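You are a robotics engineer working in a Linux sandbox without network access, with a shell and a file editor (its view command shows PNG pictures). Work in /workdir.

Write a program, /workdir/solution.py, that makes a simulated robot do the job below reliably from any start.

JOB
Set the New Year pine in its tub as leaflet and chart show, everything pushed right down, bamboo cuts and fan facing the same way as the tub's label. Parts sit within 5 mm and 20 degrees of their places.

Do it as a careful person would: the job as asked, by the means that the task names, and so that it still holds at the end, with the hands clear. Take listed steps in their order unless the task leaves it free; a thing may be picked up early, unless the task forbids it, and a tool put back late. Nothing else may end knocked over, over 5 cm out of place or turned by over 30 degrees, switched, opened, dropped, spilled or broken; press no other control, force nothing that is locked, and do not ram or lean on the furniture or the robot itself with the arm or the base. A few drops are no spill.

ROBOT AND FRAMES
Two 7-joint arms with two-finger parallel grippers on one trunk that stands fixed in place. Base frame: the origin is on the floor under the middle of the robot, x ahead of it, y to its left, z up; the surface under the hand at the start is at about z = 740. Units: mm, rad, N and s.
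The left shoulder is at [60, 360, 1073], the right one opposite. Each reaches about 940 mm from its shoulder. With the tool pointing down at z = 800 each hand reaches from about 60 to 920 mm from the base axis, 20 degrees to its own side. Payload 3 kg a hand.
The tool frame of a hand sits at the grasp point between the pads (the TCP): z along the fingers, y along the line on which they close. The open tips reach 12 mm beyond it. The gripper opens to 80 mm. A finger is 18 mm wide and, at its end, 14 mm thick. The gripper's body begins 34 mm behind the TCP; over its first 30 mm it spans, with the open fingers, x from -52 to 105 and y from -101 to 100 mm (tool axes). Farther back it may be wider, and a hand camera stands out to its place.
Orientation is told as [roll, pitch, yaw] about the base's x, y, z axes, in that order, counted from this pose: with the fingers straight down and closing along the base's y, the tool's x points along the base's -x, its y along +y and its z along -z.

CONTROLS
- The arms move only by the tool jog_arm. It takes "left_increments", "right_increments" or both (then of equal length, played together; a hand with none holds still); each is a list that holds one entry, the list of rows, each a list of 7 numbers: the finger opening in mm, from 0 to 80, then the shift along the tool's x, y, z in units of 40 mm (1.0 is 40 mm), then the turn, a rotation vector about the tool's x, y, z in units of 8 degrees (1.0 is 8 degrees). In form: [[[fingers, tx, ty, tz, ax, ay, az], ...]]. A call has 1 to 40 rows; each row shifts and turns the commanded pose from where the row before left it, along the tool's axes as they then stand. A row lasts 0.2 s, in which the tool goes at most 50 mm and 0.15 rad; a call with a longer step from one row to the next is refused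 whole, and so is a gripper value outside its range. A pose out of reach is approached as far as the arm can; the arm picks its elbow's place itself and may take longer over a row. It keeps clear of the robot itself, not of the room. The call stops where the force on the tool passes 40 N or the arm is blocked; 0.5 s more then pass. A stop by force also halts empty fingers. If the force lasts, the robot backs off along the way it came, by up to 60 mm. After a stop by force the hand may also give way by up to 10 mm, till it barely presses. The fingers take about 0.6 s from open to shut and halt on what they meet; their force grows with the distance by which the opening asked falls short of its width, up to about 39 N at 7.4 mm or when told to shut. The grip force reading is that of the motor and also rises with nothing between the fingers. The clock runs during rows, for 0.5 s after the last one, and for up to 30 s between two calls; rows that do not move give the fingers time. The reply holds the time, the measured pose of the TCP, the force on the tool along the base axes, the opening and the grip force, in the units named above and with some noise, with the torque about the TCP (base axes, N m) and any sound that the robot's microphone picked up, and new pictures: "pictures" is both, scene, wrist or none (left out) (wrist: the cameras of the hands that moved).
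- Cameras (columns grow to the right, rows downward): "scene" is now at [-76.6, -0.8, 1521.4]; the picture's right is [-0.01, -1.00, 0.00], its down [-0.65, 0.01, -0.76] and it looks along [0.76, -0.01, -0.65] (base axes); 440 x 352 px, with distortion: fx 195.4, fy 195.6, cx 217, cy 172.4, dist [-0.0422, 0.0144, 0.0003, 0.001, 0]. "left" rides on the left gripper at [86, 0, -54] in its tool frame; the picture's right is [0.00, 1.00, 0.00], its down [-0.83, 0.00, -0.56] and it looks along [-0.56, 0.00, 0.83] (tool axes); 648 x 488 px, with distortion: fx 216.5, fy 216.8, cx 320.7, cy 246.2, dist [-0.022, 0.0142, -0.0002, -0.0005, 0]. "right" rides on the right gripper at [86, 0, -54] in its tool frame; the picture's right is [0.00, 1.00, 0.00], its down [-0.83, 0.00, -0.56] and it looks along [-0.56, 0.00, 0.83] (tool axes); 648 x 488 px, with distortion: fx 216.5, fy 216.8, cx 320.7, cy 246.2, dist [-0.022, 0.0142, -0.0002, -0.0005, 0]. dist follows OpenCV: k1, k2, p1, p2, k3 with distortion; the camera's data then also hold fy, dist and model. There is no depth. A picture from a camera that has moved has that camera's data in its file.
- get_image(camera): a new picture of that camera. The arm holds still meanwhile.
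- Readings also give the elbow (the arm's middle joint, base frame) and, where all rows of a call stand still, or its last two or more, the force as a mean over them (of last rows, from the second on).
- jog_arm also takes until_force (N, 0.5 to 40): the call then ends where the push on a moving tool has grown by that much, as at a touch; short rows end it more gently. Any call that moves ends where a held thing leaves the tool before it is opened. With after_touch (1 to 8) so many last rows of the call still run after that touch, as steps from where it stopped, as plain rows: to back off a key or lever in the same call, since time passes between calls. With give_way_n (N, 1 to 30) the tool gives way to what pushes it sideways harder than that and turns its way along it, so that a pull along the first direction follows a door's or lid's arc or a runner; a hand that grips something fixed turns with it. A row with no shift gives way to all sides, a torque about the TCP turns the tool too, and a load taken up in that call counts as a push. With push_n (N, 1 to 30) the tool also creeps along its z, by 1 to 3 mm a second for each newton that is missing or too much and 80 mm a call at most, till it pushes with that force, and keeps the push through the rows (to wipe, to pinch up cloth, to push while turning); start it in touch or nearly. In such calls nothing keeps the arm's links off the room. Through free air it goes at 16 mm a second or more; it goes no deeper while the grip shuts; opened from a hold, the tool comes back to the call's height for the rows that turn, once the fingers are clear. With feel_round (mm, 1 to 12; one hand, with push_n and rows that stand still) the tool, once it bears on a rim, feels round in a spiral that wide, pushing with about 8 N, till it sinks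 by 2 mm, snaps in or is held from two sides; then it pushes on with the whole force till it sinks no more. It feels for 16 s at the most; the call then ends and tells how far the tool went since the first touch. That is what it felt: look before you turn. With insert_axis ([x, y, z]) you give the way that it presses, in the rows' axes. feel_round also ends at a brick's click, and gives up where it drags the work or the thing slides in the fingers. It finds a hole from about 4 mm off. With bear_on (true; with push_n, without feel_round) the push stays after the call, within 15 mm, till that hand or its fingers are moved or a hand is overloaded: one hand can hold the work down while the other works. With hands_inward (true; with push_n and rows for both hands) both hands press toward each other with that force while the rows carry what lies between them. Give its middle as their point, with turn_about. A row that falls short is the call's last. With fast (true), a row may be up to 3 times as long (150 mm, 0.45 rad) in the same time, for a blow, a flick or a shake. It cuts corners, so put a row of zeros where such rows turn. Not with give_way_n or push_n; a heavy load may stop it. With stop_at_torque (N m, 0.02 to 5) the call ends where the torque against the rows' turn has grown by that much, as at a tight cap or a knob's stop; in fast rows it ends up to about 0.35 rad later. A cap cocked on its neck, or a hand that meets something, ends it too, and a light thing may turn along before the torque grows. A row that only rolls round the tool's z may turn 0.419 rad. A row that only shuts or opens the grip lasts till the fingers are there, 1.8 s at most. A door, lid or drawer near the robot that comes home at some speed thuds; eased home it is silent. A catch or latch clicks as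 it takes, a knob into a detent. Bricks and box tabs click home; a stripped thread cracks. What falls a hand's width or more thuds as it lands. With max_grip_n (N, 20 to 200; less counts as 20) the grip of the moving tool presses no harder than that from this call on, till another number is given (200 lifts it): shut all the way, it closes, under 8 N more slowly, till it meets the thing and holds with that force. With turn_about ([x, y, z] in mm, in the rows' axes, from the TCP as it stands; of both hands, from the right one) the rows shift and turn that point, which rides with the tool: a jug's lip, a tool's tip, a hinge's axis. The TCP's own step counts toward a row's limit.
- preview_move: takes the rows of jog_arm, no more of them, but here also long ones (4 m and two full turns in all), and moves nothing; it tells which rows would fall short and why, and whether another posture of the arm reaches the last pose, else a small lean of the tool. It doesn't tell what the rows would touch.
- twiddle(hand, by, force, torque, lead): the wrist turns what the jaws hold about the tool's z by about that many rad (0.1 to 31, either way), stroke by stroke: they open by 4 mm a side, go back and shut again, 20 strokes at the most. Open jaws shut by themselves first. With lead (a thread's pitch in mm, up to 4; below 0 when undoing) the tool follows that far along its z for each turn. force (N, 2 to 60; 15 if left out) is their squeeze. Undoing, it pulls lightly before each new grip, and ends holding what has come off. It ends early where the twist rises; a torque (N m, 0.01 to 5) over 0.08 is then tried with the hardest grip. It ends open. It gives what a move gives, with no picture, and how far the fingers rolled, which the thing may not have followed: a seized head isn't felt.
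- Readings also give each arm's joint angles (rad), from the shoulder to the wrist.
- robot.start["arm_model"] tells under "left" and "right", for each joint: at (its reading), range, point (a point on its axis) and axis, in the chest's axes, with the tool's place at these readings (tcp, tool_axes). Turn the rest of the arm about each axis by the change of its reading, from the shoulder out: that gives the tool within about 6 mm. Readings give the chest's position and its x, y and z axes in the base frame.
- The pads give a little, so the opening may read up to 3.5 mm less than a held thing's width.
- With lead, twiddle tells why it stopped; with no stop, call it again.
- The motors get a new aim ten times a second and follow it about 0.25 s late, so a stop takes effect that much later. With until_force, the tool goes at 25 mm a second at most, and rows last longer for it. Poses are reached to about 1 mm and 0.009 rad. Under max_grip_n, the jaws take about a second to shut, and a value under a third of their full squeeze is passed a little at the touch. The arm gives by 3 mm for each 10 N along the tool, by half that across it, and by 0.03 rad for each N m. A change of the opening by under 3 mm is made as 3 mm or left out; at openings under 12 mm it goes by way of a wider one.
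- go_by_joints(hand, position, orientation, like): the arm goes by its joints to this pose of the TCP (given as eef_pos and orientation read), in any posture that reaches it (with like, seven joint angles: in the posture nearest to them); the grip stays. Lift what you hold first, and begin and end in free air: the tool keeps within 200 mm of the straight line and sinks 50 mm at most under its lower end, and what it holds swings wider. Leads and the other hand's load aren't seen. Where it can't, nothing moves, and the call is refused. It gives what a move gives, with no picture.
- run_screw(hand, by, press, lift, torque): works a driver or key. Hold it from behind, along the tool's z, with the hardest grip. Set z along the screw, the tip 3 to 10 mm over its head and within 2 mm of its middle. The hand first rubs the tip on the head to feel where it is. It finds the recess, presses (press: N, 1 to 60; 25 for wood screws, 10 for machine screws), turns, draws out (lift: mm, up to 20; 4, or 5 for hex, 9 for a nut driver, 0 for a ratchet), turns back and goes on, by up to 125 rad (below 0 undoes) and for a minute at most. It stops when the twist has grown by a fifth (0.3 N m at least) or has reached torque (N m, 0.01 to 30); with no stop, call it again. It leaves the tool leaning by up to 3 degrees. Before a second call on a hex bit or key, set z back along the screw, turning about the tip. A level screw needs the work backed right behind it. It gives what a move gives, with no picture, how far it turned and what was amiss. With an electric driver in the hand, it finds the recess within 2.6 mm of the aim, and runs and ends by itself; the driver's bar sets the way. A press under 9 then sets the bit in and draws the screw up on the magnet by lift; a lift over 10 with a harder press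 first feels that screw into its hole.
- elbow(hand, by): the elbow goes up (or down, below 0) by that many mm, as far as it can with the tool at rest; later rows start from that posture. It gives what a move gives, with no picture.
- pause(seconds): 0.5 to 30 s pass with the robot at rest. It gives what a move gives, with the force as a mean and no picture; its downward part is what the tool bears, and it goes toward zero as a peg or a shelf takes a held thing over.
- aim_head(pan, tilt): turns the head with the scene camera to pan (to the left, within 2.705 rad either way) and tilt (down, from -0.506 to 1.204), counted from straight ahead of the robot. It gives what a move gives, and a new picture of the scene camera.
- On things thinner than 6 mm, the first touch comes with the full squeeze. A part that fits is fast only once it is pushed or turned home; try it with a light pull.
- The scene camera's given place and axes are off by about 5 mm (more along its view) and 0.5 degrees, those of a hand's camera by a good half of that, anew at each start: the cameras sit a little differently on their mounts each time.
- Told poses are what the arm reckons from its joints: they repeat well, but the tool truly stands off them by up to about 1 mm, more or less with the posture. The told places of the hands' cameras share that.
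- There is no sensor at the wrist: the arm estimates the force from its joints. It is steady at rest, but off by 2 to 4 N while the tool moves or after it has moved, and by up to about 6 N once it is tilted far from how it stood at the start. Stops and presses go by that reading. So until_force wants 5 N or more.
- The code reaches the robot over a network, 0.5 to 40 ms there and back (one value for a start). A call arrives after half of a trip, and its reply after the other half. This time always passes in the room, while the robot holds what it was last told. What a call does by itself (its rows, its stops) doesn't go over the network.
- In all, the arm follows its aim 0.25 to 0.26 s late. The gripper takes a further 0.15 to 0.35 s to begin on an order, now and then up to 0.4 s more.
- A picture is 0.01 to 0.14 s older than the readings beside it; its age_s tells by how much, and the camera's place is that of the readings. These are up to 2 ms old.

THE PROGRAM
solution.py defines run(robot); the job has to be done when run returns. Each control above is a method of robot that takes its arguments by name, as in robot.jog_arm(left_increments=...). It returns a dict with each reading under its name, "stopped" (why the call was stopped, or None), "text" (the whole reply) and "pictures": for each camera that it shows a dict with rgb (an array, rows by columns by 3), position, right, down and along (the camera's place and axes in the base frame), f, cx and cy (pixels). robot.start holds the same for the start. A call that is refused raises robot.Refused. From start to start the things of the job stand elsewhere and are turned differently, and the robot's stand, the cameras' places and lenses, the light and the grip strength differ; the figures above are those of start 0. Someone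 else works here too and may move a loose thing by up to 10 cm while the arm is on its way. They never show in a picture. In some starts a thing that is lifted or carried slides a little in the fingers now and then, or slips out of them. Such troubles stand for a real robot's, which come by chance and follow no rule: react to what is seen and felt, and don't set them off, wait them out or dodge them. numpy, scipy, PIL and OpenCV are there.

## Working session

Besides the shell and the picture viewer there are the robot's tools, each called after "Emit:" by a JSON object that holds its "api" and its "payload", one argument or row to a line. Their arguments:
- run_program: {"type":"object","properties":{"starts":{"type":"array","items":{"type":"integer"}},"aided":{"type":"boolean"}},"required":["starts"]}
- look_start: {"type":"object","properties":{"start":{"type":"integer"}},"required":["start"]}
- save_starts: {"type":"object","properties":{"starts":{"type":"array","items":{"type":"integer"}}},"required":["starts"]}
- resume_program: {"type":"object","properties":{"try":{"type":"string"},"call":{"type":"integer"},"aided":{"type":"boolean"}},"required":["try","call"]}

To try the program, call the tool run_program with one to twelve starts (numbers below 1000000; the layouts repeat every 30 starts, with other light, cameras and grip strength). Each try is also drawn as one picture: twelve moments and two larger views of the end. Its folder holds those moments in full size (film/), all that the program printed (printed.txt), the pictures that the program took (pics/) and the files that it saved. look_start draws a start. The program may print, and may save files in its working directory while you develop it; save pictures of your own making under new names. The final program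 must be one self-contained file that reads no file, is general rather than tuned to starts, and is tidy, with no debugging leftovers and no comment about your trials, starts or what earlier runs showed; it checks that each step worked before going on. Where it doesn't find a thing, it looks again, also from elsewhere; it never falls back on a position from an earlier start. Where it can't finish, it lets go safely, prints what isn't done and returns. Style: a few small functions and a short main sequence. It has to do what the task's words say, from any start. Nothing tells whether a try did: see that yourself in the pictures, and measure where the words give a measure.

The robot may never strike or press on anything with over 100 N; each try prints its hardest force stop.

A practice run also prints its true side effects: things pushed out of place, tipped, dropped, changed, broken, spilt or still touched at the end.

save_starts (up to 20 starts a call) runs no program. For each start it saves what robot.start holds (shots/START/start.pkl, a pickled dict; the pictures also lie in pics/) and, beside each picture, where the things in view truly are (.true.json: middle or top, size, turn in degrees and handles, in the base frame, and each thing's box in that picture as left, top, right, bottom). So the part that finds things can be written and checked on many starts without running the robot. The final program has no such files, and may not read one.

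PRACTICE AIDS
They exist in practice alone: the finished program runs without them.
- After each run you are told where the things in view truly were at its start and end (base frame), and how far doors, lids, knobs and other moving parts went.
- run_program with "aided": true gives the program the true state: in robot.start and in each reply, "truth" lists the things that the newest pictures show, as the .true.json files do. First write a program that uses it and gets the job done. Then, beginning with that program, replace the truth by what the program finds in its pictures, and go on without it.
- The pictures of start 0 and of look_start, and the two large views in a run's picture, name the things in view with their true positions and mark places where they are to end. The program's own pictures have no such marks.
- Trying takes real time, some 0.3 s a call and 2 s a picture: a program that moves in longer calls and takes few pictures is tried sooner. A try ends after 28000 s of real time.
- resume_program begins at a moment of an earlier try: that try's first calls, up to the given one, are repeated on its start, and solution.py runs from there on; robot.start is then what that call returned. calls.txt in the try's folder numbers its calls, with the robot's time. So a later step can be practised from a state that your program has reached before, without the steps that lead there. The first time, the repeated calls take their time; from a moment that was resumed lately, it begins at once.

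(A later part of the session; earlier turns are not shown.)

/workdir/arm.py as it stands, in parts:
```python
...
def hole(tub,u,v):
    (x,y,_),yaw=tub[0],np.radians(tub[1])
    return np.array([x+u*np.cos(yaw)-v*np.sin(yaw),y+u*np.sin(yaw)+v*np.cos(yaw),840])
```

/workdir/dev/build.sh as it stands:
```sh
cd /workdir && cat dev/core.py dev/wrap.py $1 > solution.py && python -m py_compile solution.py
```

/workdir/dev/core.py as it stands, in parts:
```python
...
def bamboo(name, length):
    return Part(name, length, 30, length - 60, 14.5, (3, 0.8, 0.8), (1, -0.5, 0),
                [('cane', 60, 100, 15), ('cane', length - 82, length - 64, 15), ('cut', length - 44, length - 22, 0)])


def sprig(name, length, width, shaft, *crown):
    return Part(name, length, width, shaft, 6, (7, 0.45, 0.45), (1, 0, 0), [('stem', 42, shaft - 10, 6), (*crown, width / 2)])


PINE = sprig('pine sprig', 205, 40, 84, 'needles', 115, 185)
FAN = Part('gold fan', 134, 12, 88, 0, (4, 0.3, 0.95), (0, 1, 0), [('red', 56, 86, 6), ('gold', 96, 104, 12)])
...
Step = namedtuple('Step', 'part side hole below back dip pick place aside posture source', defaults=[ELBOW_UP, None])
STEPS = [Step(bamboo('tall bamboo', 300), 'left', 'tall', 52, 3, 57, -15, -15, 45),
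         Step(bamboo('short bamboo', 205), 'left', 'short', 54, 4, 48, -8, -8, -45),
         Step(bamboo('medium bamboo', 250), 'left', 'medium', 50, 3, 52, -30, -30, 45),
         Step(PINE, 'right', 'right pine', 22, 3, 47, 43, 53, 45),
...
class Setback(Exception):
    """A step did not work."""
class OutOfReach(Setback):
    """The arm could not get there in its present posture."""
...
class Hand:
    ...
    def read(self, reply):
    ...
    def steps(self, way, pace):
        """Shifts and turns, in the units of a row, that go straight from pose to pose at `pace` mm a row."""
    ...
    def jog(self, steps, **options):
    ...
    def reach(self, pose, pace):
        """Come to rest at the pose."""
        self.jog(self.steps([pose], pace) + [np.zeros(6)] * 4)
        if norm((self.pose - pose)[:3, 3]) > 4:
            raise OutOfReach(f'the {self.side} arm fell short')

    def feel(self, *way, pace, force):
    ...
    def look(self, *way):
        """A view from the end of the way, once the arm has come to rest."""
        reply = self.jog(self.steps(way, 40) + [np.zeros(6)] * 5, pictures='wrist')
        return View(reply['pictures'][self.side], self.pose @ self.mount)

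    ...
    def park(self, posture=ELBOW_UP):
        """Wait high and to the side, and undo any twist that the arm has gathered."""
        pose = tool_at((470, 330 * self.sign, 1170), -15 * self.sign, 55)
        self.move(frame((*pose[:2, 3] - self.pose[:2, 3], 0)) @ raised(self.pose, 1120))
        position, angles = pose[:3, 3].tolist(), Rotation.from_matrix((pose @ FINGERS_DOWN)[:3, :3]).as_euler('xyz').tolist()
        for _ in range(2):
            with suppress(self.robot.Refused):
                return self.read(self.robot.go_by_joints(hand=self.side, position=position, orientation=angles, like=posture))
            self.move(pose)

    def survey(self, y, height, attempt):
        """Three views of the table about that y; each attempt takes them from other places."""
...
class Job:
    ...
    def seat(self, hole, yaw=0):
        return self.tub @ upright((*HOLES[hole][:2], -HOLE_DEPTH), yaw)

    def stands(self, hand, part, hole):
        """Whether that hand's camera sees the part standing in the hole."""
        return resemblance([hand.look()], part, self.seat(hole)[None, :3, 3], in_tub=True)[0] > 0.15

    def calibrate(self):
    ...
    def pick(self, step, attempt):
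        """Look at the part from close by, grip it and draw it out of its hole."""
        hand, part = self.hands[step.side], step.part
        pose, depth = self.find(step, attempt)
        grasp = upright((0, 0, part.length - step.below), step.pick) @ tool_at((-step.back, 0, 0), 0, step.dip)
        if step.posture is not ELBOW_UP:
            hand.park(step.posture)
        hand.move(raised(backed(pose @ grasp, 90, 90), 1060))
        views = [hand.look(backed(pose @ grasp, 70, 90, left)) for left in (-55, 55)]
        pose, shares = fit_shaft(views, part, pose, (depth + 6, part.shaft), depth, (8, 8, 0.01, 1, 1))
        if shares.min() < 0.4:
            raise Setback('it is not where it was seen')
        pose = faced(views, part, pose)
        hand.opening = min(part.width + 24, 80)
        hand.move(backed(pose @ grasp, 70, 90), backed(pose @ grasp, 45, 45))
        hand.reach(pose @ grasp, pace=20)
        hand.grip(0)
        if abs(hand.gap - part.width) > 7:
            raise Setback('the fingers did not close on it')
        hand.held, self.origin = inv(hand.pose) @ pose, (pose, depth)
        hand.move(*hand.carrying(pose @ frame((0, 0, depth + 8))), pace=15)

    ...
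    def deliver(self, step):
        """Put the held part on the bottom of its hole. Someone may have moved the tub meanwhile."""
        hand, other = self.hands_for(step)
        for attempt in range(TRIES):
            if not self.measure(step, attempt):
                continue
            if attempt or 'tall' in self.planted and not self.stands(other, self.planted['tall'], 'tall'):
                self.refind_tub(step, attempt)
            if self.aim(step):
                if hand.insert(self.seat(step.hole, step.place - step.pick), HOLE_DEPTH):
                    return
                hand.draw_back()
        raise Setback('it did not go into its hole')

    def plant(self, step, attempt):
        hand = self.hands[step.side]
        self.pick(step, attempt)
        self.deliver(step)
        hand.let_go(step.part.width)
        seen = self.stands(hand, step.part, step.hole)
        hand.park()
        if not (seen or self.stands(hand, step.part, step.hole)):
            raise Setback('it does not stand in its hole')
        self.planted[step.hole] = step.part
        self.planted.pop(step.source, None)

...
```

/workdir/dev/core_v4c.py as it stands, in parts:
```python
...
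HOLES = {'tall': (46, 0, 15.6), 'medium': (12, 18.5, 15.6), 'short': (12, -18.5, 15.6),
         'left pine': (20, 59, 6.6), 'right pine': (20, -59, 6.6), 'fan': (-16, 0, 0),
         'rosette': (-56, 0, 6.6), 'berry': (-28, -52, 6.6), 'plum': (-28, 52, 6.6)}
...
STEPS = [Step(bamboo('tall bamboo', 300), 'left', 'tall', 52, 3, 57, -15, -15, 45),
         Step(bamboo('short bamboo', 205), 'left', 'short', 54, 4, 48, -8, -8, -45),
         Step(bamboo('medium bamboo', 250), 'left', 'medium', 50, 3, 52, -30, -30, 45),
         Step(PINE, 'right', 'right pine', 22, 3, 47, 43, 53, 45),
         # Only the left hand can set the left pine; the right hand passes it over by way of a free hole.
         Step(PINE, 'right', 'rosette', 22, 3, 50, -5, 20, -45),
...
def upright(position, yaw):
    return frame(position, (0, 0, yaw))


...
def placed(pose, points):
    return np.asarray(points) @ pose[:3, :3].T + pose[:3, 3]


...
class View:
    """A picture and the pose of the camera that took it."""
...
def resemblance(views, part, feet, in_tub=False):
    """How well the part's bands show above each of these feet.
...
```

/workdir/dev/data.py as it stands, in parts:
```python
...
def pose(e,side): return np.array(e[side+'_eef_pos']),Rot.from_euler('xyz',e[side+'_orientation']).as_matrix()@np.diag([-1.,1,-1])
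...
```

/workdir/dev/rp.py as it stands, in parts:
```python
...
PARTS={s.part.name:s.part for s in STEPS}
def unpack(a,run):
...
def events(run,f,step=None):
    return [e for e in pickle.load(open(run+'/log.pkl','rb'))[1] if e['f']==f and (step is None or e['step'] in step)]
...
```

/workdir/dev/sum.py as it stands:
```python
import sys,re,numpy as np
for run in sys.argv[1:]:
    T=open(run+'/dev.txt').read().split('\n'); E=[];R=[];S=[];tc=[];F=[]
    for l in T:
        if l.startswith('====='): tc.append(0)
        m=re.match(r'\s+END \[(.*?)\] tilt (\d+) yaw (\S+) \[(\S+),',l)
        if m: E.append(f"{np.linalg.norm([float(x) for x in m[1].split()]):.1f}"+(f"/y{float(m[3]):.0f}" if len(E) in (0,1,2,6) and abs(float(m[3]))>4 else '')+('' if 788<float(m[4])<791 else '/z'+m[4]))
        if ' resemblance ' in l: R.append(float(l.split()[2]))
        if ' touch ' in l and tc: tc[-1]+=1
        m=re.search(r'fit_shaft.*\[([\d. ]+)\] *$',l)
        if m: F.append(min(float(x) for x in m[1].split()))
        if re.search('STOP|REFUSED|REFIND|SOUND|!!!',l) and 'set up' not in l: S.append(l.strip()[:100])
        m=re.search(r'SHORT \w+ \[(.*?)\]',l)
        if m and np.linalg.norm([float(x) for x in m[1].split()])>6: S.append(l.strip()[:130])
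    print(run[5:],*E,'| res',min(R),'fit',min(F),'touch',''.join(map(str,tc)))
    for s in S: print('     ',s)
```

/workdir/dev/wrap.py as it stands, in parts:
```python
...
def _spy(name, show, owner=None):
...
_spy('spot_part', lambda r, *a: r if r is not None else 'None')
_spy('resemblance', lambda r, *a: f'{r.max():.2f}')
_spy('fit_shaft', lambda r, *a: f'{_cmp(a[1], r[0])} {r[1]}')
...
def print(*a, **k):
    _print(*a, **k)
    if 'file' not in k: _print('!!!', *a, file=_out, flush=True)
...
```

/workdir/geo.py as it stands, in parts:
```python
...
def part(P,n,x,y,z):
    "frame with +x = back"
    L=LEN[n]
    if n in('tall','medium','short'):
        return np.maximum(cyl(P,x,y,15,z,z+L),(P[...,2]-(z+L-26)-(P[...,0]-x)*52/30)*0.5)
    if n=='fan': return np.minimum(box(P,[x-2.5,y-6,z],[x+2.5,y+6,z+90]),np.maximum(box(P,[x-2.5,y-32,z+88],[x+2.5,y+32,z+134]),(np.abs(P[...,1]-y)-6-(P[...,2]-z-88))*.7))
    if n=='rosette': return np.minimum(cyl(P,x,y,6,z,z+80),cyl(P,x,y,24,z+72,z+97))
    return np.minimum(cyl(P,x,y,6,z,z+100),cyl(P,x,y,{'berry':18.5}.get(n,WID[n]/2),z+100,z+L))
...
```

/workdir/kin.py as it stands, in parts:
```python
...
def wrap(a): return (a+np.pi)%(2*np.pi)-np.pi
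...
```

```bash
cd /workdir && sed -n 150,305p dev/core.py
```

```text
    """The strongest step from dark to light within reach of each pixel, and how far it is to be trusted."""
    steps = np.arange(-reach - 1, reach + 1.01, 0.25)
    lines = pixels[:, None] + steps[:, None] * outward[:, None]
    profile = np.mean([sample(image, lines + k * outward[:, None, ::-1] * [1, -1], np.nan) for k in (-1, 0, 1)], 0)
    rise, steps = np.nan_to_num(profile[:, 8:] - profile[:, :-8]), steps[4:-4]
    peak, top = steps[rise.argmax(1)], rise.max(1)
    weight = np.clip(rise - 0.6 * top[:, None], 0, None) * (np.abs(steps - peak[:, None]) <= 1.5) + 1e-9
    found = pixels + (weight @ steps / weight.sum(1))[:, None] * outward
    return found, ((top > 4) & (np.abs(peak) < reach)) * np.minimum(top / 15, 1)


def fit_outlines(outlines, images, spread, reaches):
    """The correction x that lays the outlines of something dark on the images' edges, and the share that fits in each.

    outlines(x) gives, for each image, pairs of pixels that point clockwise round the dark area. spread is x's likely size.
    """
    count, spread = len(spread), np.r_[spread, [0.7] * len(images)]  # blur lets an outline swell or shrink a little
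    x = 0 * spread
    for reach in reaches:
        marks = []
        for image, (pixels, onward) in zip(images, outlines(x[:count])):
            outward = unit(onward - pixels)[:, ::-1] * [1, -1]
            marks.append((outward, *find_edges(image, pixels, outward, reach)))

        def misses(x):
            return [(((pixels - found) * outward).sum(1) + swell, trust)
                    for (pixels, _), (outward, found, trust), swell in zip(outlines(x[:count]), marks, x[count:])]

        def residuals(x):
            return np.concatenate([trust * miss / (1 + (6 * miss / reach) ** 2) ** 0.25 for miss, trust in misses(x)] + [x / spread])

        x = least_squares(residuals, x, x_scale=spread, max_nfev=15).x
    return x[:count], np.array([np.mean((np.abs(miss) < 1) & (trust > 0)) for miss, trust in misses(x)])


# ---------------------------------------------------------------- the tub

def rims(holes):
    """Pairs of points that point clockwise round the holes, in the tub's frame."""
    pairs = []
    for x, y, radius in (HOLES[name] for name in holes):
        turns = np.linspace(0, -2 * np.pi, 24 if radius > 10 else 16, endpoint=False) + [[0], [-0.01]]
        ring = np.stack([np.cos(turns), np.sin(turns), 0 * turns], -1)
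        pairs.append([x, y, 0] + (radius * ring if radius else [3.1, 6.6, 0] * ring / np.abs(ring).max(-1, keepdims=True)))
    return np.concatenate(pairs, 1)


def spot_tub(views, top, planted):
    """The tub's rough pose: a green disc at that height, with the chart's pattern of dark holes and planted parts."""
    plan = np.stack(np.meshgrid(np.arange(500, 950, 2.0), np.arange(-250, 250, 2.0), top, indexing='ij'), -1)[:, :, 0]
    green = np.mean([sample(np.clip(view.tones()[..., 0] / 0.1, -1, 1), view.project(plan)) for view in views], 0)
    light = np.mean([sample(view.tones()[..., 2], view.project(plan), 4.5) for view in views], 0)
    distance = 2 * np.hypot(*np.mgrid[-50:51, -50:51])

    def contrast(image, inner, outer):
        core, ring = distance < inner - 1, (distance > inner + 1) & (distance < outer)
        return cv2.filter2D(image, -1, core / core.sum() - ring / ring.sum())

    def evidence(hole, radius):
        if hole in planted:
            return resemblance(views, planted[hole], plan.reshape(-1, 3) - HOLE_DEPTH * UP, in_tub=True).reshape(light.shape)
        return np.minimum(-contrast(light, radius or 5, radius + 8), 0.7)

    def scores(yaw):
        shifts = np.rint(placed(upright((0, 0, 0), yaw), [(x, y, 0) for x, y, _ in HOLES.values()]) / -2).astype(int)
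        return disc + sum(np.roll(mark, shift[:2], (0, 1)) for mark, shift in zip(marks, shifts))

    disc = 2 * contrast(green, TUB_RADIUS, 98)
    marks = [evidence(hole, radius) for hole, (_, _, radius) in HOLES.items()]
    yaw = max(np.arange(-180, 180, 1.5), key=lambda yaw: scores(yaw).max())
    return upright(plan.reshape(-1, 3)[scores(yaw).argmax()], yaw)


def fit_tub(views, tub, holes, spread, reaches):
    """The tub's pose from the holes' rims, the error of the camera's mount, and the share of the rims that fits."""
    pairs = rims(holes)

    def corrected(x):
        return tub @ upright(x[:3], x[3]), frame(x[4:7], x[7:]) if len(x) > 4 else np.eye(4)

    def outlines(x):
        pose, remount = corrected(x)
        return [view.project(placed(pose, pairs), remount) for view in views]

    x, shares = fit_outlines(outlines, [view.rgb[..., 1] for view in views], spread, reaches)
    return *corrected(x), shares


# ---------------------------------------------------------------- the parts

def resemblance(views, part, feet, in_tub=False):
    """How well the part's bands show above each of these feet.

    In a holder, the part's colours end at its sides. In the tub they need not, and others may hide its lowest band.
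    """
    bands = part.bands[in_tub:]
    scores = np.zeros((len(bands), len(feet)))
    for view in views:
        aside = unit(np.cross(UP, feet - view.pose[:3, 3]))[:, None]
        for score, (colour, low, high, half) in zip(scores, bands):
            image, line = view.likeness(colour), feet[:, None] + np.linspace(low, high, 6)[:, None] * UP
            lanes = [(-half / 2, 0.5), (half / 2, 0.5)] + [(-half - 4, -0.4), (half + 4, -0.4)] * (half > 0 and not in_tub)
            score += sum(gain * sample(image, view.project(line + shift * aside)).mean(1) for shift, gain in lanes)
    return np.clip(scores / len(views), 0, 1).prod(0) ** (1 / len(bands))


def spot_part(views, part, tub, sign):
    """The rough foot of the part in a holder on that side of the table; of two alike, the one nearer the tub."""
    floor = tub[2, 3] - TUB_HEIGHT + HOLDER_FLOOR
    feet = np.stack(np.meshgrid(np.arange(550, 900, 3.0), sign * np.arange(60, 480, 3.0), floor), -1).reshape(-1, 3)
    distance = norm(feet[:, :2] - tub[:2, 3], axis=1)
    score = resemblance(views, part, feet) * (distance > TUB_RADIUS + 15)
    if score.max() < 0.25:
        return None
    if part is PINE:
        nearest = feet[np.where(score > 0.6 * score.max(), distance, np.inf).argmin()]
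        score *= norm(feet - nearest, axis=1) < 40
    return feet[score.argmax()]


def silhouette(view, part, pose, low, high):
    """Pairs of points that point clockwise along the outline of the part's shaft between two heights, in its frame."""
    turns = np.linspace(0, 2 * np.pi, 48, endpoint=False)
    section = part.radius * np.c_[np.cos(turns), np.sin(turns)] if part.radius else np.array([(2.5, 6), (2.5, -6), (-2.5, -6), (-2.5, 6)])
    rings = [(low, 1), (high, 1)] if low else [(0, part.tip[1:]), (part.tip[0], 1), (high, 1)]
    shape = np.array([(*point, z) for z, scale in rings for point in section * scale])
    seen = placed(inv(view.pose) @ pose, shape)
    corners = shape[cv2.convexHull(np.float32(seen[:, :2] / seen[:, 2:]), returnPoints=False)[:, 0]]
    sides = np.roll(corners, -1, 0) - corners
    ends = np.r_[0, np.cumsum(norm(sides, axis=1) * ((corners[:, 2] < 10) | (sides[:, 2] != 0)))]
    runs = np.arange(0.5, ends[-1], 1.5)
    k = np.searchsorted(ends, runs) - 1
    return corners[k] + ((runs - ends[k]) + [[0], [0.1]])[..., None] * unit(sides[k])


def fit_shaft(views, part, pose, span, pivot, spread):
    """The part's pose, shifted and leant about the pivot's height till its shaft fits the views, and the shares that fit."""
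    pairs = [silhouette(view, part, pose, *span) for view in views]

    def corrected(x):
        return pose @ frame(x[:3] + pivot * UP, (*x[3:], 0)) @ frame(-pivot * UP)

    x, shares = fit_outlines(lambda x: [view.project(placed(corrected(x), pair)) for view, pair in zip(views, pairs)],
                             [view.rgb @ np.float32(part.mix) for view in views], spread, (14, 7, 4, 2.5, 2.5))
    return corrected(x), shares


def faced(views, part, pose):
    """The part's pose, turned about its axis to the way its cut or its leaf faces."""
    if part.radius == 6:
        return pose
    poses = [pose @ upright((0, 0, 0), yaw) for yaw in np.arange(-45, 45, 0.5)]

    def seen(images, points):
        points = np.array([placed(turned, points) for turned in poses])
        return np.array([sample(image, view.project(points)) for view, image in zip(views, images)])
```

```bash
cd /workdir && cat dev/rp.py; cat dev/p2.py; cat dev/p6.py; cat dev/x5.py; grep -n "" runs/023_start74/dev.txt | sed -n 1,90p | cut -c1-200
```

```text
import json,sys,glob,pickle,time; sys.path.insert(0,'/workdir/dev')
from core import *
import core
from PIL import Image
np.set_printoptions(suppress=True,precision=2,linewidth=220)
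PARTS={s.part.name:s.part for s in STEPS}
def unpack(a,run):
    if isinstance(a,dict) and 'view' in a:
        F=sorted(glob.glob(f"{run}/pics/*.png"),key=lambda f:int(f.split('/')[-1].split('_')[0]))[2:]
        if '013_' in run:
            k=min(range(1,len(F)),key=lambda k:norm(json.load(open(F[k][:-3]+'json'))['position']-a['pose'][:3,3])+abs(k-a['view']*len(F)/275)); f=F[k]
        else: f=F[a['view']]
        v=View(dict(rgb=np.array(Image.open(f).convert('RGB')),f=a['focal'][0],fy=a['focal'][1],cx=a['centre'][0],cy=a['centre'][1],dist=a['dist']),a['pose']); v.file=f; return v
    if isinstance(a,dict) and a.get('kind')=='dict': return {k:unpack(v,run) for k,v in a['items'].items()}
    if isinstance(a,dict) and 'kind' in a: return PARTS[a['name']] if a['kind']=='Part' else STEPS[a['name']]
    if isinstance(a,list): return [unpack(b,run) for b in a]
    return a
def events(run,f,step=None):
    return [e for e in pickle.load(open(run+'/log.pkl','rb'))[1] if e['f']==f and (step is None or e['step'] in step)]
def yaw(p): return np.degrees(np.arctan2(p[1,0],p[0,0]))
def true(e,part,near):
    L=e['pines'] if part.name=='pine sprig' else [e['truth'][part.name]]
    return min(L,key=lambda t:norm(t['centre']-near))
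def crop(w,a,S,size,pts=()):
    c=a-np.array(size)/2; M=np.array([[S,0,-c[0]*S],[0,S,-c[1]*S]]); im=cv2.warpAffine(w.rgb,M,(size[0]*S,size[1]*S),flags=cv2.INTER_CUBIC).clip(0,255).astype(np.uint8)
    for P,col in pts:
        for p in P: cv2.circle(im,tuple(((p-c)*S).round().astype(int)),1,col,-1)
    return np.ascontiguousarray(im[::-1,::-1])
from rp import *
import collections
runs=sorted(glob.glob('../runs/019_*')+glob.glob('../runs/020_*'))
D=collections.defaultdict(list); S=[]
for run in runs:
    try: ev=events(run,'spot_part')
    except Exception as x: print(run,x); continue
    for e in ev:
        V=unpack(e['args'][0],run); name=e['args'][1]['name']; sign=e['args'][3]
        tr=dict(e['truth']); items=[(n,t) for n,t in tr.items() if n in PARTS and n!='pine sprig']+[('pine sprig',t) for t in e['pines'] or []]
        items=[(n,np.array([*t['centre'][:2],748.])) for n,t in items if t['centre'][1]*sign>150 and abs(t['centre'][2]-748-PARTS[n].length/2)<4]
        S.append((run,e['n'],[(w.file,w.pose,w.focal,w.centre,w.dist) for w in V],sign,items,e['args'][2],name))
        for w in V:
            T=w.tones()
            for n,f in items:
                zs=np.arange(36,PARTS[n].length+12,4); px=w.project(f+zs[:,None]*UP)
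                D[n].append(np.array([sample(T[...,k],px,np.nan) for k in range(3)]).T)
pickle.dump(S,open('surveys.pkl','wb'))
for n in ():
    A=np.array(D[n]); print(n,len(A)); st=1 if 'ros' in n else 2
    for z,m,s in list(zip(np.arange(36,400,4),np.nanmedian(A,0),np.nanstd(A,0)))[::st]: print('  ',z,m,s)
from rp import *
S=pickle.load(open('surveys.pkl','rb'))
View.tones=(lambda f:lambda s:s._t if s.__dict__.get('_t') is not None else s.__dict__.__setitem__('_t',f(s)) or s._t)(View.tones)
exec(sys.argv[1] if len(sys.argv)>1 else '')
for run,n,W,sign,items,tub,name in S:
    if 'bamboo' not in name: continue
    V=[View(dict(rgb=np.array(Image.open(f).convert('RGB')),f=fo[0],fy=fo[1],cx=c[0],cy=c[1],dist=d),p) for f,p,fo,c,d in W]
    feet=np.stack(np.meshgrid(np.arange(550,900,3.0),sign*np.arange(60,480,3.0),748),-1).reshape(-1,3)
    feet=feet[norm(feet[:,:2]-tub[:2,3],axis=1)>97]; P=PARTS[name]
    sc=resemblance(V,P,feet); f=dict(items)[name]; d=norm(feet-f,axis=1); j=(sc*(d>40)).argmax(); k=(sc*(d<40)).argmax()
    B=lambda p:np.array([resemblance(V,P._replace(bands=[b]),p[None])[0] for b in P.bands])
    print(run[-11:],name[:5],sc[k].round(2),feet[k]-f,B(feet[k]),'|',sc[j].round(2),feet[j][:2],B(feet[j]))
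def _run(robot):
    job = Job(robot); job.calibrate(); rng = np.random.default_rng(int(job.tub[0, 3] * 1000))
    for k in (1, 2, 0, 6, 3, 4, 9, 8, 7):
        step = STEPS[k]; hand = job.hands[step.side]
        try:
            job.pick(step, 0)
            pace = rng.choice([40, 16]); spot = np.array([545, 150 * hand.sign, TABLE + 30]); lean = frame(turn=(0, 60 - step.dip, 0)) @ upright((0, 0, 0), -step.pick)
            high, over = raised(hand.pose @ hand.held, CARRY_HEIGHT), frame(spot + 125 * UP) @ lean
            rows = hand.steps(hand.carrying(high, raised(over, CARRY_HEIGHT)), pace); held, hand.held = hand.held, None
            cut = int(rng.uniform(0.15, 0.9) * len(rows)); R = [[0. if j < cut else step.part.width + 10., *map(float, r)] for j, r in enumerate(rows)]
            hand.opening = step.part.width + 10; hand.read(robot.jog_arm(**{hand.side + '_increments': [R[:min(cut + 4, 40)]]})); at = (hand.pose @ held)[:3, 3]
            hand.park(); robot.pause(seconds=3); _S['truth'].pop(step.part.name, None); r = robot.get_image(camera='scene')
            _p('DROP', step.part.name, pace, at.round(), [(t['centre'], t['tilt'], t['yaw']) for t in r['truth'] if t['name'] == step.part.name])
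        except Setback as e:
            _p('DROP', step.part.name, 'setback', e); hand.held = None; hand.let_go(40); hand.park()
    for h in job.hands.values(): h.survey(200 * h.sign, 1100, 0); h.park()
1:    8 spot_tub [-5.  -5.   0.  -0.5] 
2:    15 spot_tub [-5. -1.  0. -2.] 
3:    15 fit_tub [-1.15 -0.54 -0.95  0.2 ] [0.95 1.   1.   1.  ] [ 0.67 -1.14  3.8 ] 
4:    22 spot_tub [-3.   1.   0.  -3.5] 
5:    22 fit_tub [ 0.65 -1.11  0.05  0.08] [1. 1. 1. 1.] [-3.4   1.76 -0.12] 
6:===== 0 tall bamboo left 51.2
7:    25 resemblance 0.78 
8:    25 spot_part [769.   360.   747.05] 
9:    29 fit_shaft foot [769.59 359.9  747.05] lean [-0.49 -0.  ] yaw -0.0 | mid-true [-1.69 -0.11 -0.96] tilt 0 yaw 0.0 [0.85 0.82] 
10:    29 faced -1.5 
11:    33 pick foot off [-0.01  0.1   0.2 ] lean [ 0.11 -0.05] gap 28.8 
12:    37 fit_shaft foot [544.09 146.37 771.8 ] lean [3.45 0.82] yaw 15.2 | mid-true [-0.89 -0.49 -0.49] tilt 4 yaw 16.0 [0.77 1.  ] 
13:    38 measure foot off [-0.52 -1.54  0.88] lean [0.53 0.38] gap 28.8 
14:    39 fit_tub [-0.63 -0.36 -0.95  0.25] [0.71] 9 holes 
15:    39 fit_tub [-0.59 -0.41 -0.95  0.25] [1.] 1 holes 
16:    40 free [ 1.72  0.68 70.87] [-0.1  -0.17] [-0.3, 0.7, -0.6]
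17:    41 free [-0.42 -1.   56.48] [-0.08  0.32] [-0.2, -2.3, 0.9]
18:    42 free [-0.35 -0.59 35.17] [-0.09  0.07] [-1.2, -2.4, 1.1]
19:    43 touch [-0.01 -0.06  0.88] [-0.2  -0.09] [-1.1, -1.4, 2.2]
20:    47 resemblance 0.79 
21:    END [-0.82  0.99  0.  ] tilt 0 yaw 1.0 [790.0, 1090.0] tub [703.0, -1.0] 5.0
22:===== 1 short bamboo left 108.1
23:    52 resemblance 0.81 
24:    52 spot_part [769.   279.   747.05] 
25:    56 fit_shaft foot [770.43 278.96 747.05] lean [-0.94  0.25] yaw 0.0 | mid-true [-1.25 -0.59 -0.46] tilt 0 yaw 0.0 [0.91 0.95] 
26:    56 faced 0.0 
27:    60 pick foot off [0.14 0.08 0.67] lean [-0.05 -0.04] gap 28.6 
28:    64 fit_shaft foot [543.2  150.09 770.23] lean [12.9 -0.3] yaw 8.2 | mid-true [-0.73 -0.44 -0.9 ] tilt 13 yaw 8.0 [0.89 0.95] 
29:    65 measure foot off [-1.31 -0.17  0.96] lean [ 0.92 -0.09] gap 28.6 
30:    66 resemblance 0.78 
31:    67 STOP stopped in row 9 (left hand): the held thing left the tool; the commanded pose is now the  [-0.9, -1.9, 1.0]
32:    67 SOUND heard: thud
33:!!! The short bamboo needs another try: it slipped out of the fingers.
34:    77 resemblance 0.57 
35:    77 spot_part [799.   186.   747.05] 
36:    81 fit_shaft foot [801.43 187.81 747.05] lean [-0.29 -0.67] yaw -0.0 | mid-true [138.92 340.61  94.54] tilt 90 yaw -48.0 [0.07 0.49] 
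37:!!! The short bamboo needs another try: it is not where it was seen.
38:    91 resemblance 0.60 
39:    91 spot_part [787.   195.   747.05] 
40:    95 fit_shaft foot [769.68 199.54 747.05] lean [-0.15 -0.04] yaw -0.0 | mid-true [107.41 353.47  94.55] tilt 90 yaw -48.0 [0.82 0.89] 
41:    95 faced 44.5 
42:    99 pick foot off [ 0.75 -0.25  0.42] lean [0.14 0.06] gap 28.2 
43:    103 fit_shaft foot [543.79 149.34 769.86] lean [13.38  0.02] yaw 8.6 | mid-true [-94.28 303.37 114.53] tilt 90 yaw -48.0 [0.94 0.72] 
44:    104 measure foot off [-0.88 -1.    0.68] lean [1.81 0.14] gap 28.2 
45:    105 resemblance 0.77 
46:    106 fit_tub [-0.91 -0.17 -0.95  0.18] [0.74] 8 holes 
47:    106 fit_tub [-0.89 -0.3  -0.95  0.18] [1.] 1 holes 
48:    107 free [ 0.72 -1.63 70.97] [-0.4  0.2] [-0.5, -3.6, -1.2]
49:    108 free [-0.25  1.3  56.18] [0.21 0.03] [-1.0, -3.2, 0.0]
50:    109 free [ 0.53 -0.01 35.79] [0.1  0.05] [-0.5, -3.6, 1.0]
51:    110 touch [ 0.36 -0.73  7.01] [-0.01  0.06] [-3.1, -1.8, -0.5]
52:    111 touch [ 0.84 -1.03  0.08] [-0.47  0.13] [-6.1, -2.5, -1.7]
53:    113 SHORT left [ 2.91  0.77 -0.38] [664.99 -15.87 982.28] [0.154, 0.466, 0.445, 1.868, -1.405, 0.494, 1.618]
54:    115 resemblance 0.29 
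55:    END [ -54.57 -135.62 -137.5 ] tilt 90 yaw -53.0 [734.0, 776.0] tub [703.0, -1.0] 5.0
56:===== 2 medium bamboo left 241.0
57:    120 resemblance 0.14 
58:    120 spot_part None 
59:!!! The medium bamboo needs another try: it was not found.
60:    131 resemblance 0.13 
61:    131 spot_part None 
62:!!! The medium bamboo needs another try: it was not found.
63:    142 resemblance 0.13 
64:    142 spot_part None 
65:!!! The medium bamboo needs another try: it was not found.
66:    153 resemblance 0.15 
67:    153 spot_part None 
68:!!! The medium bamboo needs another try: it was not found.
69:    164 resemblance 0.13 
70:    164 spot_part None 
71:!!! The medium bamboo needs another try: it was not found.
72:!!! Stopped: no try with the medium bamboo worked. Not planted: medium bamboo, pine sprig, gold fan, purple rosette, red berry sprig, plum blossom sprig.
```

```bash
cd /workdir/dev && cat > p7.py <<'EOF'
from rp import *
import collections
View.tones=(lambda f:lambda s:s._t if s.__dict__.get('_t') is not None else s.__dict__.__setitem__('_t',f(s)) or s._t)(View.tones)
D=collections.defaultdict(list)
for run in sorted(glob.glob('../runs/022_*')+glob.glob('../runs/023_*')):
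    for e in events(run,'faced'):
        V=unpack(e['args'][0],run); P=PARTS[e['args'][1]['name']]; pose=e['args'][2]
        for Q in PARTS.values():
            D[P.name,Q.name].append(resemblance(V,Q,pose[None,:3,3])[0])
for p in PARTS:
    A=np.sort(D[p,p]); print(p,len(A),'true',A[:4],np.median(A).round(2),'| others max',{q[:5]:round(float(np.sort(D[p,q])[-2]),2) for q in PARTS if q!=p})
EOF
python p7.py
```

```text
tall bamboo 20 true [0.68 0.7  0.73 0.75] 0.79 | others max {'short': 0.12, 'mediu': 0.37, 'pine ': 0.0, 'gold ': 0.0, 'purpl': 0.0, 'red b': 0.0, 'plum ': 0.0}
short bamboo 20 true [0.32 0.64 0.7  0.7 ] 0.78 | others max {'tall ': 0.08, 'mediu': 0.2, 'pine ': 0.0, 'gold ': 0.0, 'purpl': 0.0, 'red b': 0.0, 'plum ': 0.0}
medium bamboo 19 true [0.54 0.58 0.65 0.66] 0.69 | others max {'tall ': 0.22, 'short': 0.32, 'pine ': 0.0, 'gold ': 0.0, 'purpl': 0.0, 'red b': 0.0, 'plum ': 0.0}
pine sprig 54 true [0.06 0.26 0.32 0.34] 0.62 | others max {'tall ': 0.06, 'short': 0.0, 'mediu': 0.02, 'gold ': 0.0, 'purpl': 0.04, 'red b': 0.0, 'plum ': 0.0}
gold fan 18 true [0.56 0.58 0.62 0.66] 0.72 | others max {'tall ': 0.02, 'short': 0.0, 'mediu': 0.0, 'pine ': 0.0, 'purpl': 0.0, 'red b': 0.0, 'plum ': 0.0}
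purple rosette 18 true [0.3  0.31 0.32 0.33] 0.35 | others max {'tall ': 0.0, 'short': 0.0, 'mediu': 0.0, 'pine ': 0.23, 'gold ': 0.0, 'red b': 0.02, 'plum ': 0.08}
red berry sprig 19 true [0.49 0.51 0.52 0.53] 0.54 | others max {'tall ': 0.01, 'short': 0.0, 'mediu': 0.01, 'pine ': 0.09, 'gold ': 0.0, 'purpl': 0.01, 'plum ': 0.0}
plum blossom sprig 18 true [0.21 0.27 0.28 0.3 ] 0.36 | others max {'tall ': 0.02, 'short': 0.0, 'mediu': 0.03, 'pine ': 0.08, 'gold ': 0.0, 'purpl': 0.06, 'red b': 0.11}
```

```bash
cd /workdir/dev && cat > p8.py <<'EOF'
from rp import *
import collections
View.tones=(lambda f:lambda s:s._t if s.__dict__.get('_t') is not None else s.__dict__.__setitem__('_t',f(s)) or s._t)(View.tones)
rng=np.random.default_rng(0); R=[]
B={'tall':STEPS[0].part,'short':STEPS[1].part,'medium':STEPS[2].part}
for run in sorted(glob.glob('../runs/022_*')+glob.glob('../runs/023_*')):
    if run.endswith(('43','74')): continue
    for e in events(run,'resemblance',[1,2,3,6,9]):
        if e['args'][1]['name']!='tall bamboo' or not e['kw'].get('in_tub') or e['args'][2] is None or len(e['args'][2])!=1: continue
        V=unpack(e['args'][0],run); t=e['truth']['straw tub']; tub=upright((*t['centre'][:2],790),t['yaw']+90)
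        names=list(B)[:min(e['step'],3)]
        r=rng.uniform(25,100,300); a=rng.uniform(0,6.28,300); sh=np.r_[[[0,0,0]],np.c_[r*np.cos(a),r*np.sin(a),0*a]]
        S=np.array([resemblance(V,B[n],placed(tub,(*HOLES[n][:2],0))+sh,in_tub=True) for n in names])
        R.append((e['step'],t['yaw']+90,S))
for st in (1,2,3,6,9):
    L=[r for r in R if r[0]==st]; print('step',st,len(L))
    T=np.array([r[2][:,0] for r in L]); print('  true min',T.min(0),'max-min',T.max(1).min().round(2),'mean-min',T.mean(1).min().round(2))
    F=np.concatenate([r[2][:,1:] for r in L],1)
    print('  false tall>.15',(F[0]>0.15).mean().round(2),'max>.4',(F.max(0)>0.4).mean().round(2),'max>.5',(F.max(0)>0.5).mean().round(2),'mean>.3',(F.mean(0)>0.3).mean().round(2),'mean>.4',(F.mean(0)>0.4).mean().round(2))
EOF
python p8.py
```

```text
step 1 18
  true min [0.64] max-min 0.64 mean-min 0.64
  false tall>.15 0.27 max>.4 0.2 max>.5 0.15 mean>.3 0.22 mean>.4 0.2
step 2 18
  true min [0.63 0.59] max-min 0.63 mean-min 0.61
  false tall>.15 0.29 max>.4 0.22 max>.5 0.16 mean>.3 0.2 mean>.4 0.14
step 3 18
  true min [0.05 0.42 0.59] max-min 0.59 mean-min 0.4
  false tall>.15 0.39 max>.4 0.31 max>.5 0.22 mean>.3 0.2 mean>.4 0.12
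step 6 18
  true min [0.47 0.54 0.64] max-min 0.69 mean-min 0.59
  false tall>.15 0.29 max>.4 0.25 max>.5 0.17 mean>.3 0.18 mean>.4 0.13
step 9 18
  true min [0.05 0.37 0.59] max-min 0.6 mean-min 0.41
  false tall>.15 0.4 max>.4 0.28 max>.5 0.19 mean>.3 0.16 mean>.4 0.09
```

```bash
cd /workdir/dev && cat > p9.py <<'EOF'
from rp import *
import collections
View.tones=(lambda f:lambda s:s._t if s.__dict__.get('_t') is not None else s.__dict__.__setitem__('_t',f(s)) or s._t)(View.tones)
rng=np.random.default_rng(0); R=[]; O=collections.defaultdict(list)
for run in sorted(glob.glob('../runs/022_*')+glob.glob('../runs/023_*')):
    if run.endswith(('43','74')): continue
    for e in events(run,'resemblance'):
        if not e['kw'].get('in_tub') or e['args'][2] is None or len(e['args'][2])!=1: continue
        if e['args'][1]['name']==STEPS[e['step']].part.name: O[e['step']].append(e['result'][0]); continue
        V=unpack(e['args'][0],run); t=e['truth']['straw tub']; tub=upright((*t['centre'][:2],790),t['yaw']+90)
        P={}
        for s in STEPS[:e['step']]: P[s.hole]=s.part; P.pop(s.source,None)
        r=rng.uniform(25,100,300); a=rng.uniform(0,6.28,300); sh=np.r_[[[0,0,0]],np.c_[r*np.cos(a),r*np.sin(a),0*a]]
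        S=np.array([resemblance(V,p,placed(tub,(*HOLES[n][:2],0))+sh,in_tub=True) for n,p in P.items()])
        R.append((e['step'],t['yaw']+90,S))
for st in range(1,10):
    L=[r for r in R if r[0]==st]
    T=np.array([r[2][:,0] for r in L]); F=np.concatenate([r[2][:,1:] for r in L],1)
    print(st,len(L),'true min',T.min(0),'mean-min',T.mean(1).min().round(2),'false mean>.25/.3',(F.mean(0)>0.25).mean().round(2),(F.mean(0)>0.3).mean().round(2))
for st in O: print('own',st,np.sort(O[st])[:5],len(O[st]))
EOF
python p9.py
```

```text
1 18 true min [0.64] mean-min 0.64 false mean>.25/.3 0.25 0.24
2 18 true min [0.63 0.59] mean-min 0.61 false mean>.25/.3 0.22 0.19
3 18 true min [0.05 0.42 0.59] mean-min 0.4 false mean>.25/.3 0.25 0.19
4 18 true min [0.05 0.44 0.57 0.01] mean-min 0.44 false mean>.25/.3 0.2 0.16
5 18 true min [0.48 0.6  0.6  0.57 0.  ] mean-min 0.49 false mean>.25/.3 0.17 0.13
6 18 true min [0.47 0.54 0.64 0.55 0.01] mean-min 0.52 false mean>.25/.3 0.2 0.16
7 18 true min [0.06 0.34 0.61 0.02 0.46 0.24] mean-min 0.42 false mean>.25/.3 0.16 0.11
8 18 true min [0.05 0.41 0.6  0.03 0.25 0.17 0.35] mean-min 0.41 false mean>.25/.3 0.13 0.08
9 18 true min [0.05 0.37 0.59 0.03 0.42 0.21 0.34 0.13] mean-min 0.38 false mean>.25/.3 0.11 0.06
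own 0 [0.61 0.65 0.67 0.69 0.71] 18
own 1 [0.67 0.68 0.75 0.77 0.78] 18
own 2 [0.57 0.67 0.68 0.71 0.73] 18
own 3 [0.54 0.69 0.7  0.71 0.73] 18
own 4 [0.39 0.4  0.54 0.57 0.6 ] 18
own 5 [0.34 0.61 0.63 0.67 0.71] 18
own 6 [0.68 0.7  0.71 0.72 0.73] 18
own 7 [0.33 0.34 0.43 0.43 0.44] 18
own 8 [0.44 0.45 0.45 0.47 0.48] 18
own 9 [0.34 0.47 0.48 0.5  0.5 ] 18
```

```bash
cd /workdir && python - <<'EOF'
s=open('dev/core.py').read()
def rep(a,b):
    global s
    assert s.count(a)==1,(s.count(a),a); s=s.replace(a,b)
rep("""PINE = sprig('pine sprig',""","""BAMBOOS = TALL, MEDIUM, SHORT = bamboo('tall bamboo', 300), bamboo('medium bamboo', 250), bamboo('short bamboo', 205)
PINE = sprig('pine sprig',""")
rep("Step(bamboo('tall bamboo', 300), ","Step(TALL, ")
rep("Step(bamboo('short bamboo', 205), ","Step(SHORT, ")
rep("Step(bamboo('medium bamboo', 250), ","Step(MEDIUM, ")
rep("""        self.jog(self.steps([pose], pace) + [np.zeros(6)] * 4)
        if norm((self.pose - pose)[:3, 3]) > 4:
            raise OutOfReach(f'the {self.side} arm fell short')
""","""        for _ in range(2):
            self.jog(self.steps([pose], pace) + [np.zeros(6)] * 4)
            if norm((self.pose - pose)[:3, 3]) < 4:
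                return
        raise OutOfReach(f'the {self.side} arm fell short')
""")
rep("""    def stands(self, hand, part, hole):
        \"\"\"Whether that hand's camera sees the part standing in the hole.\"\"\"
        return resemblance([hand.look()], part, self.seat(hole)[None, :3, 3], in_tub=True)[0] > 0.15
""","""    def presence(self, hand, parts):
        \"\"\"How well that hand's camera sees these parts standing in their holes.\"\"\"
        view = hand.look()
        return np.mean([resemblance([view], parts[hole], self.seat(hole)[None, :3, 3], in_tub=True) for hole in parts])
""")
rep("""            raise Setback('it is not where it was seen')
""","""            raise Setback('it is not where it was seen')
        if part in BAMBOOS and part is not max(BAMBOOS, key=lambda kind: resemblance(views, kind, pose[None, :3, 3])[0]):
            raise Setback('what stands there is another bamboo')
""")
rep("if attempt or 'tall' in self.planted and not self.stands(other, self.planted['tall'], 'tall'):","if attempt or self.planted and self.presence(other, self.planted) < 0.3:")
rep("""        seen = self.stands(hand, step.part, step.hole)
        hand.park()
        if not (seen or self.stands(hand, step.part, step.hole)):
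""","""        from_near = self.presence(hand, {step.hole: step.part})
        hand.park()
        if from_near < 0.15 and self.presence(hand, {step.hole: step.part}) < 0.15:
""")
open('dev/core.py','w').write(s)
w=open('dev/wrap.py').read()
w=w.replace("_spy('resemblance', lambda r, *a: f'{r.max():.2f}')","_spy('resemblance', lambda r, *a: f'{r.max():.2f}' if len(r) > 1 else None); _spy('presence', lambda r, *a: f'{r:.2f}', Job)")
open('dev/wrap.py','w').write(w)
EOF
sed -i "s/if ' resemblance ' in l:/if ' resemblance ' in l or ' presence ' in l:/" dev/sum.py; sh dev/build.sh; ls runs/023_start60 | head -20; cp dev/core.py dev/core_v4d.py
```

```text
calls.txt
dev.txt
film
film.png
log.pkl
pics
printed.txt
solution.py
```

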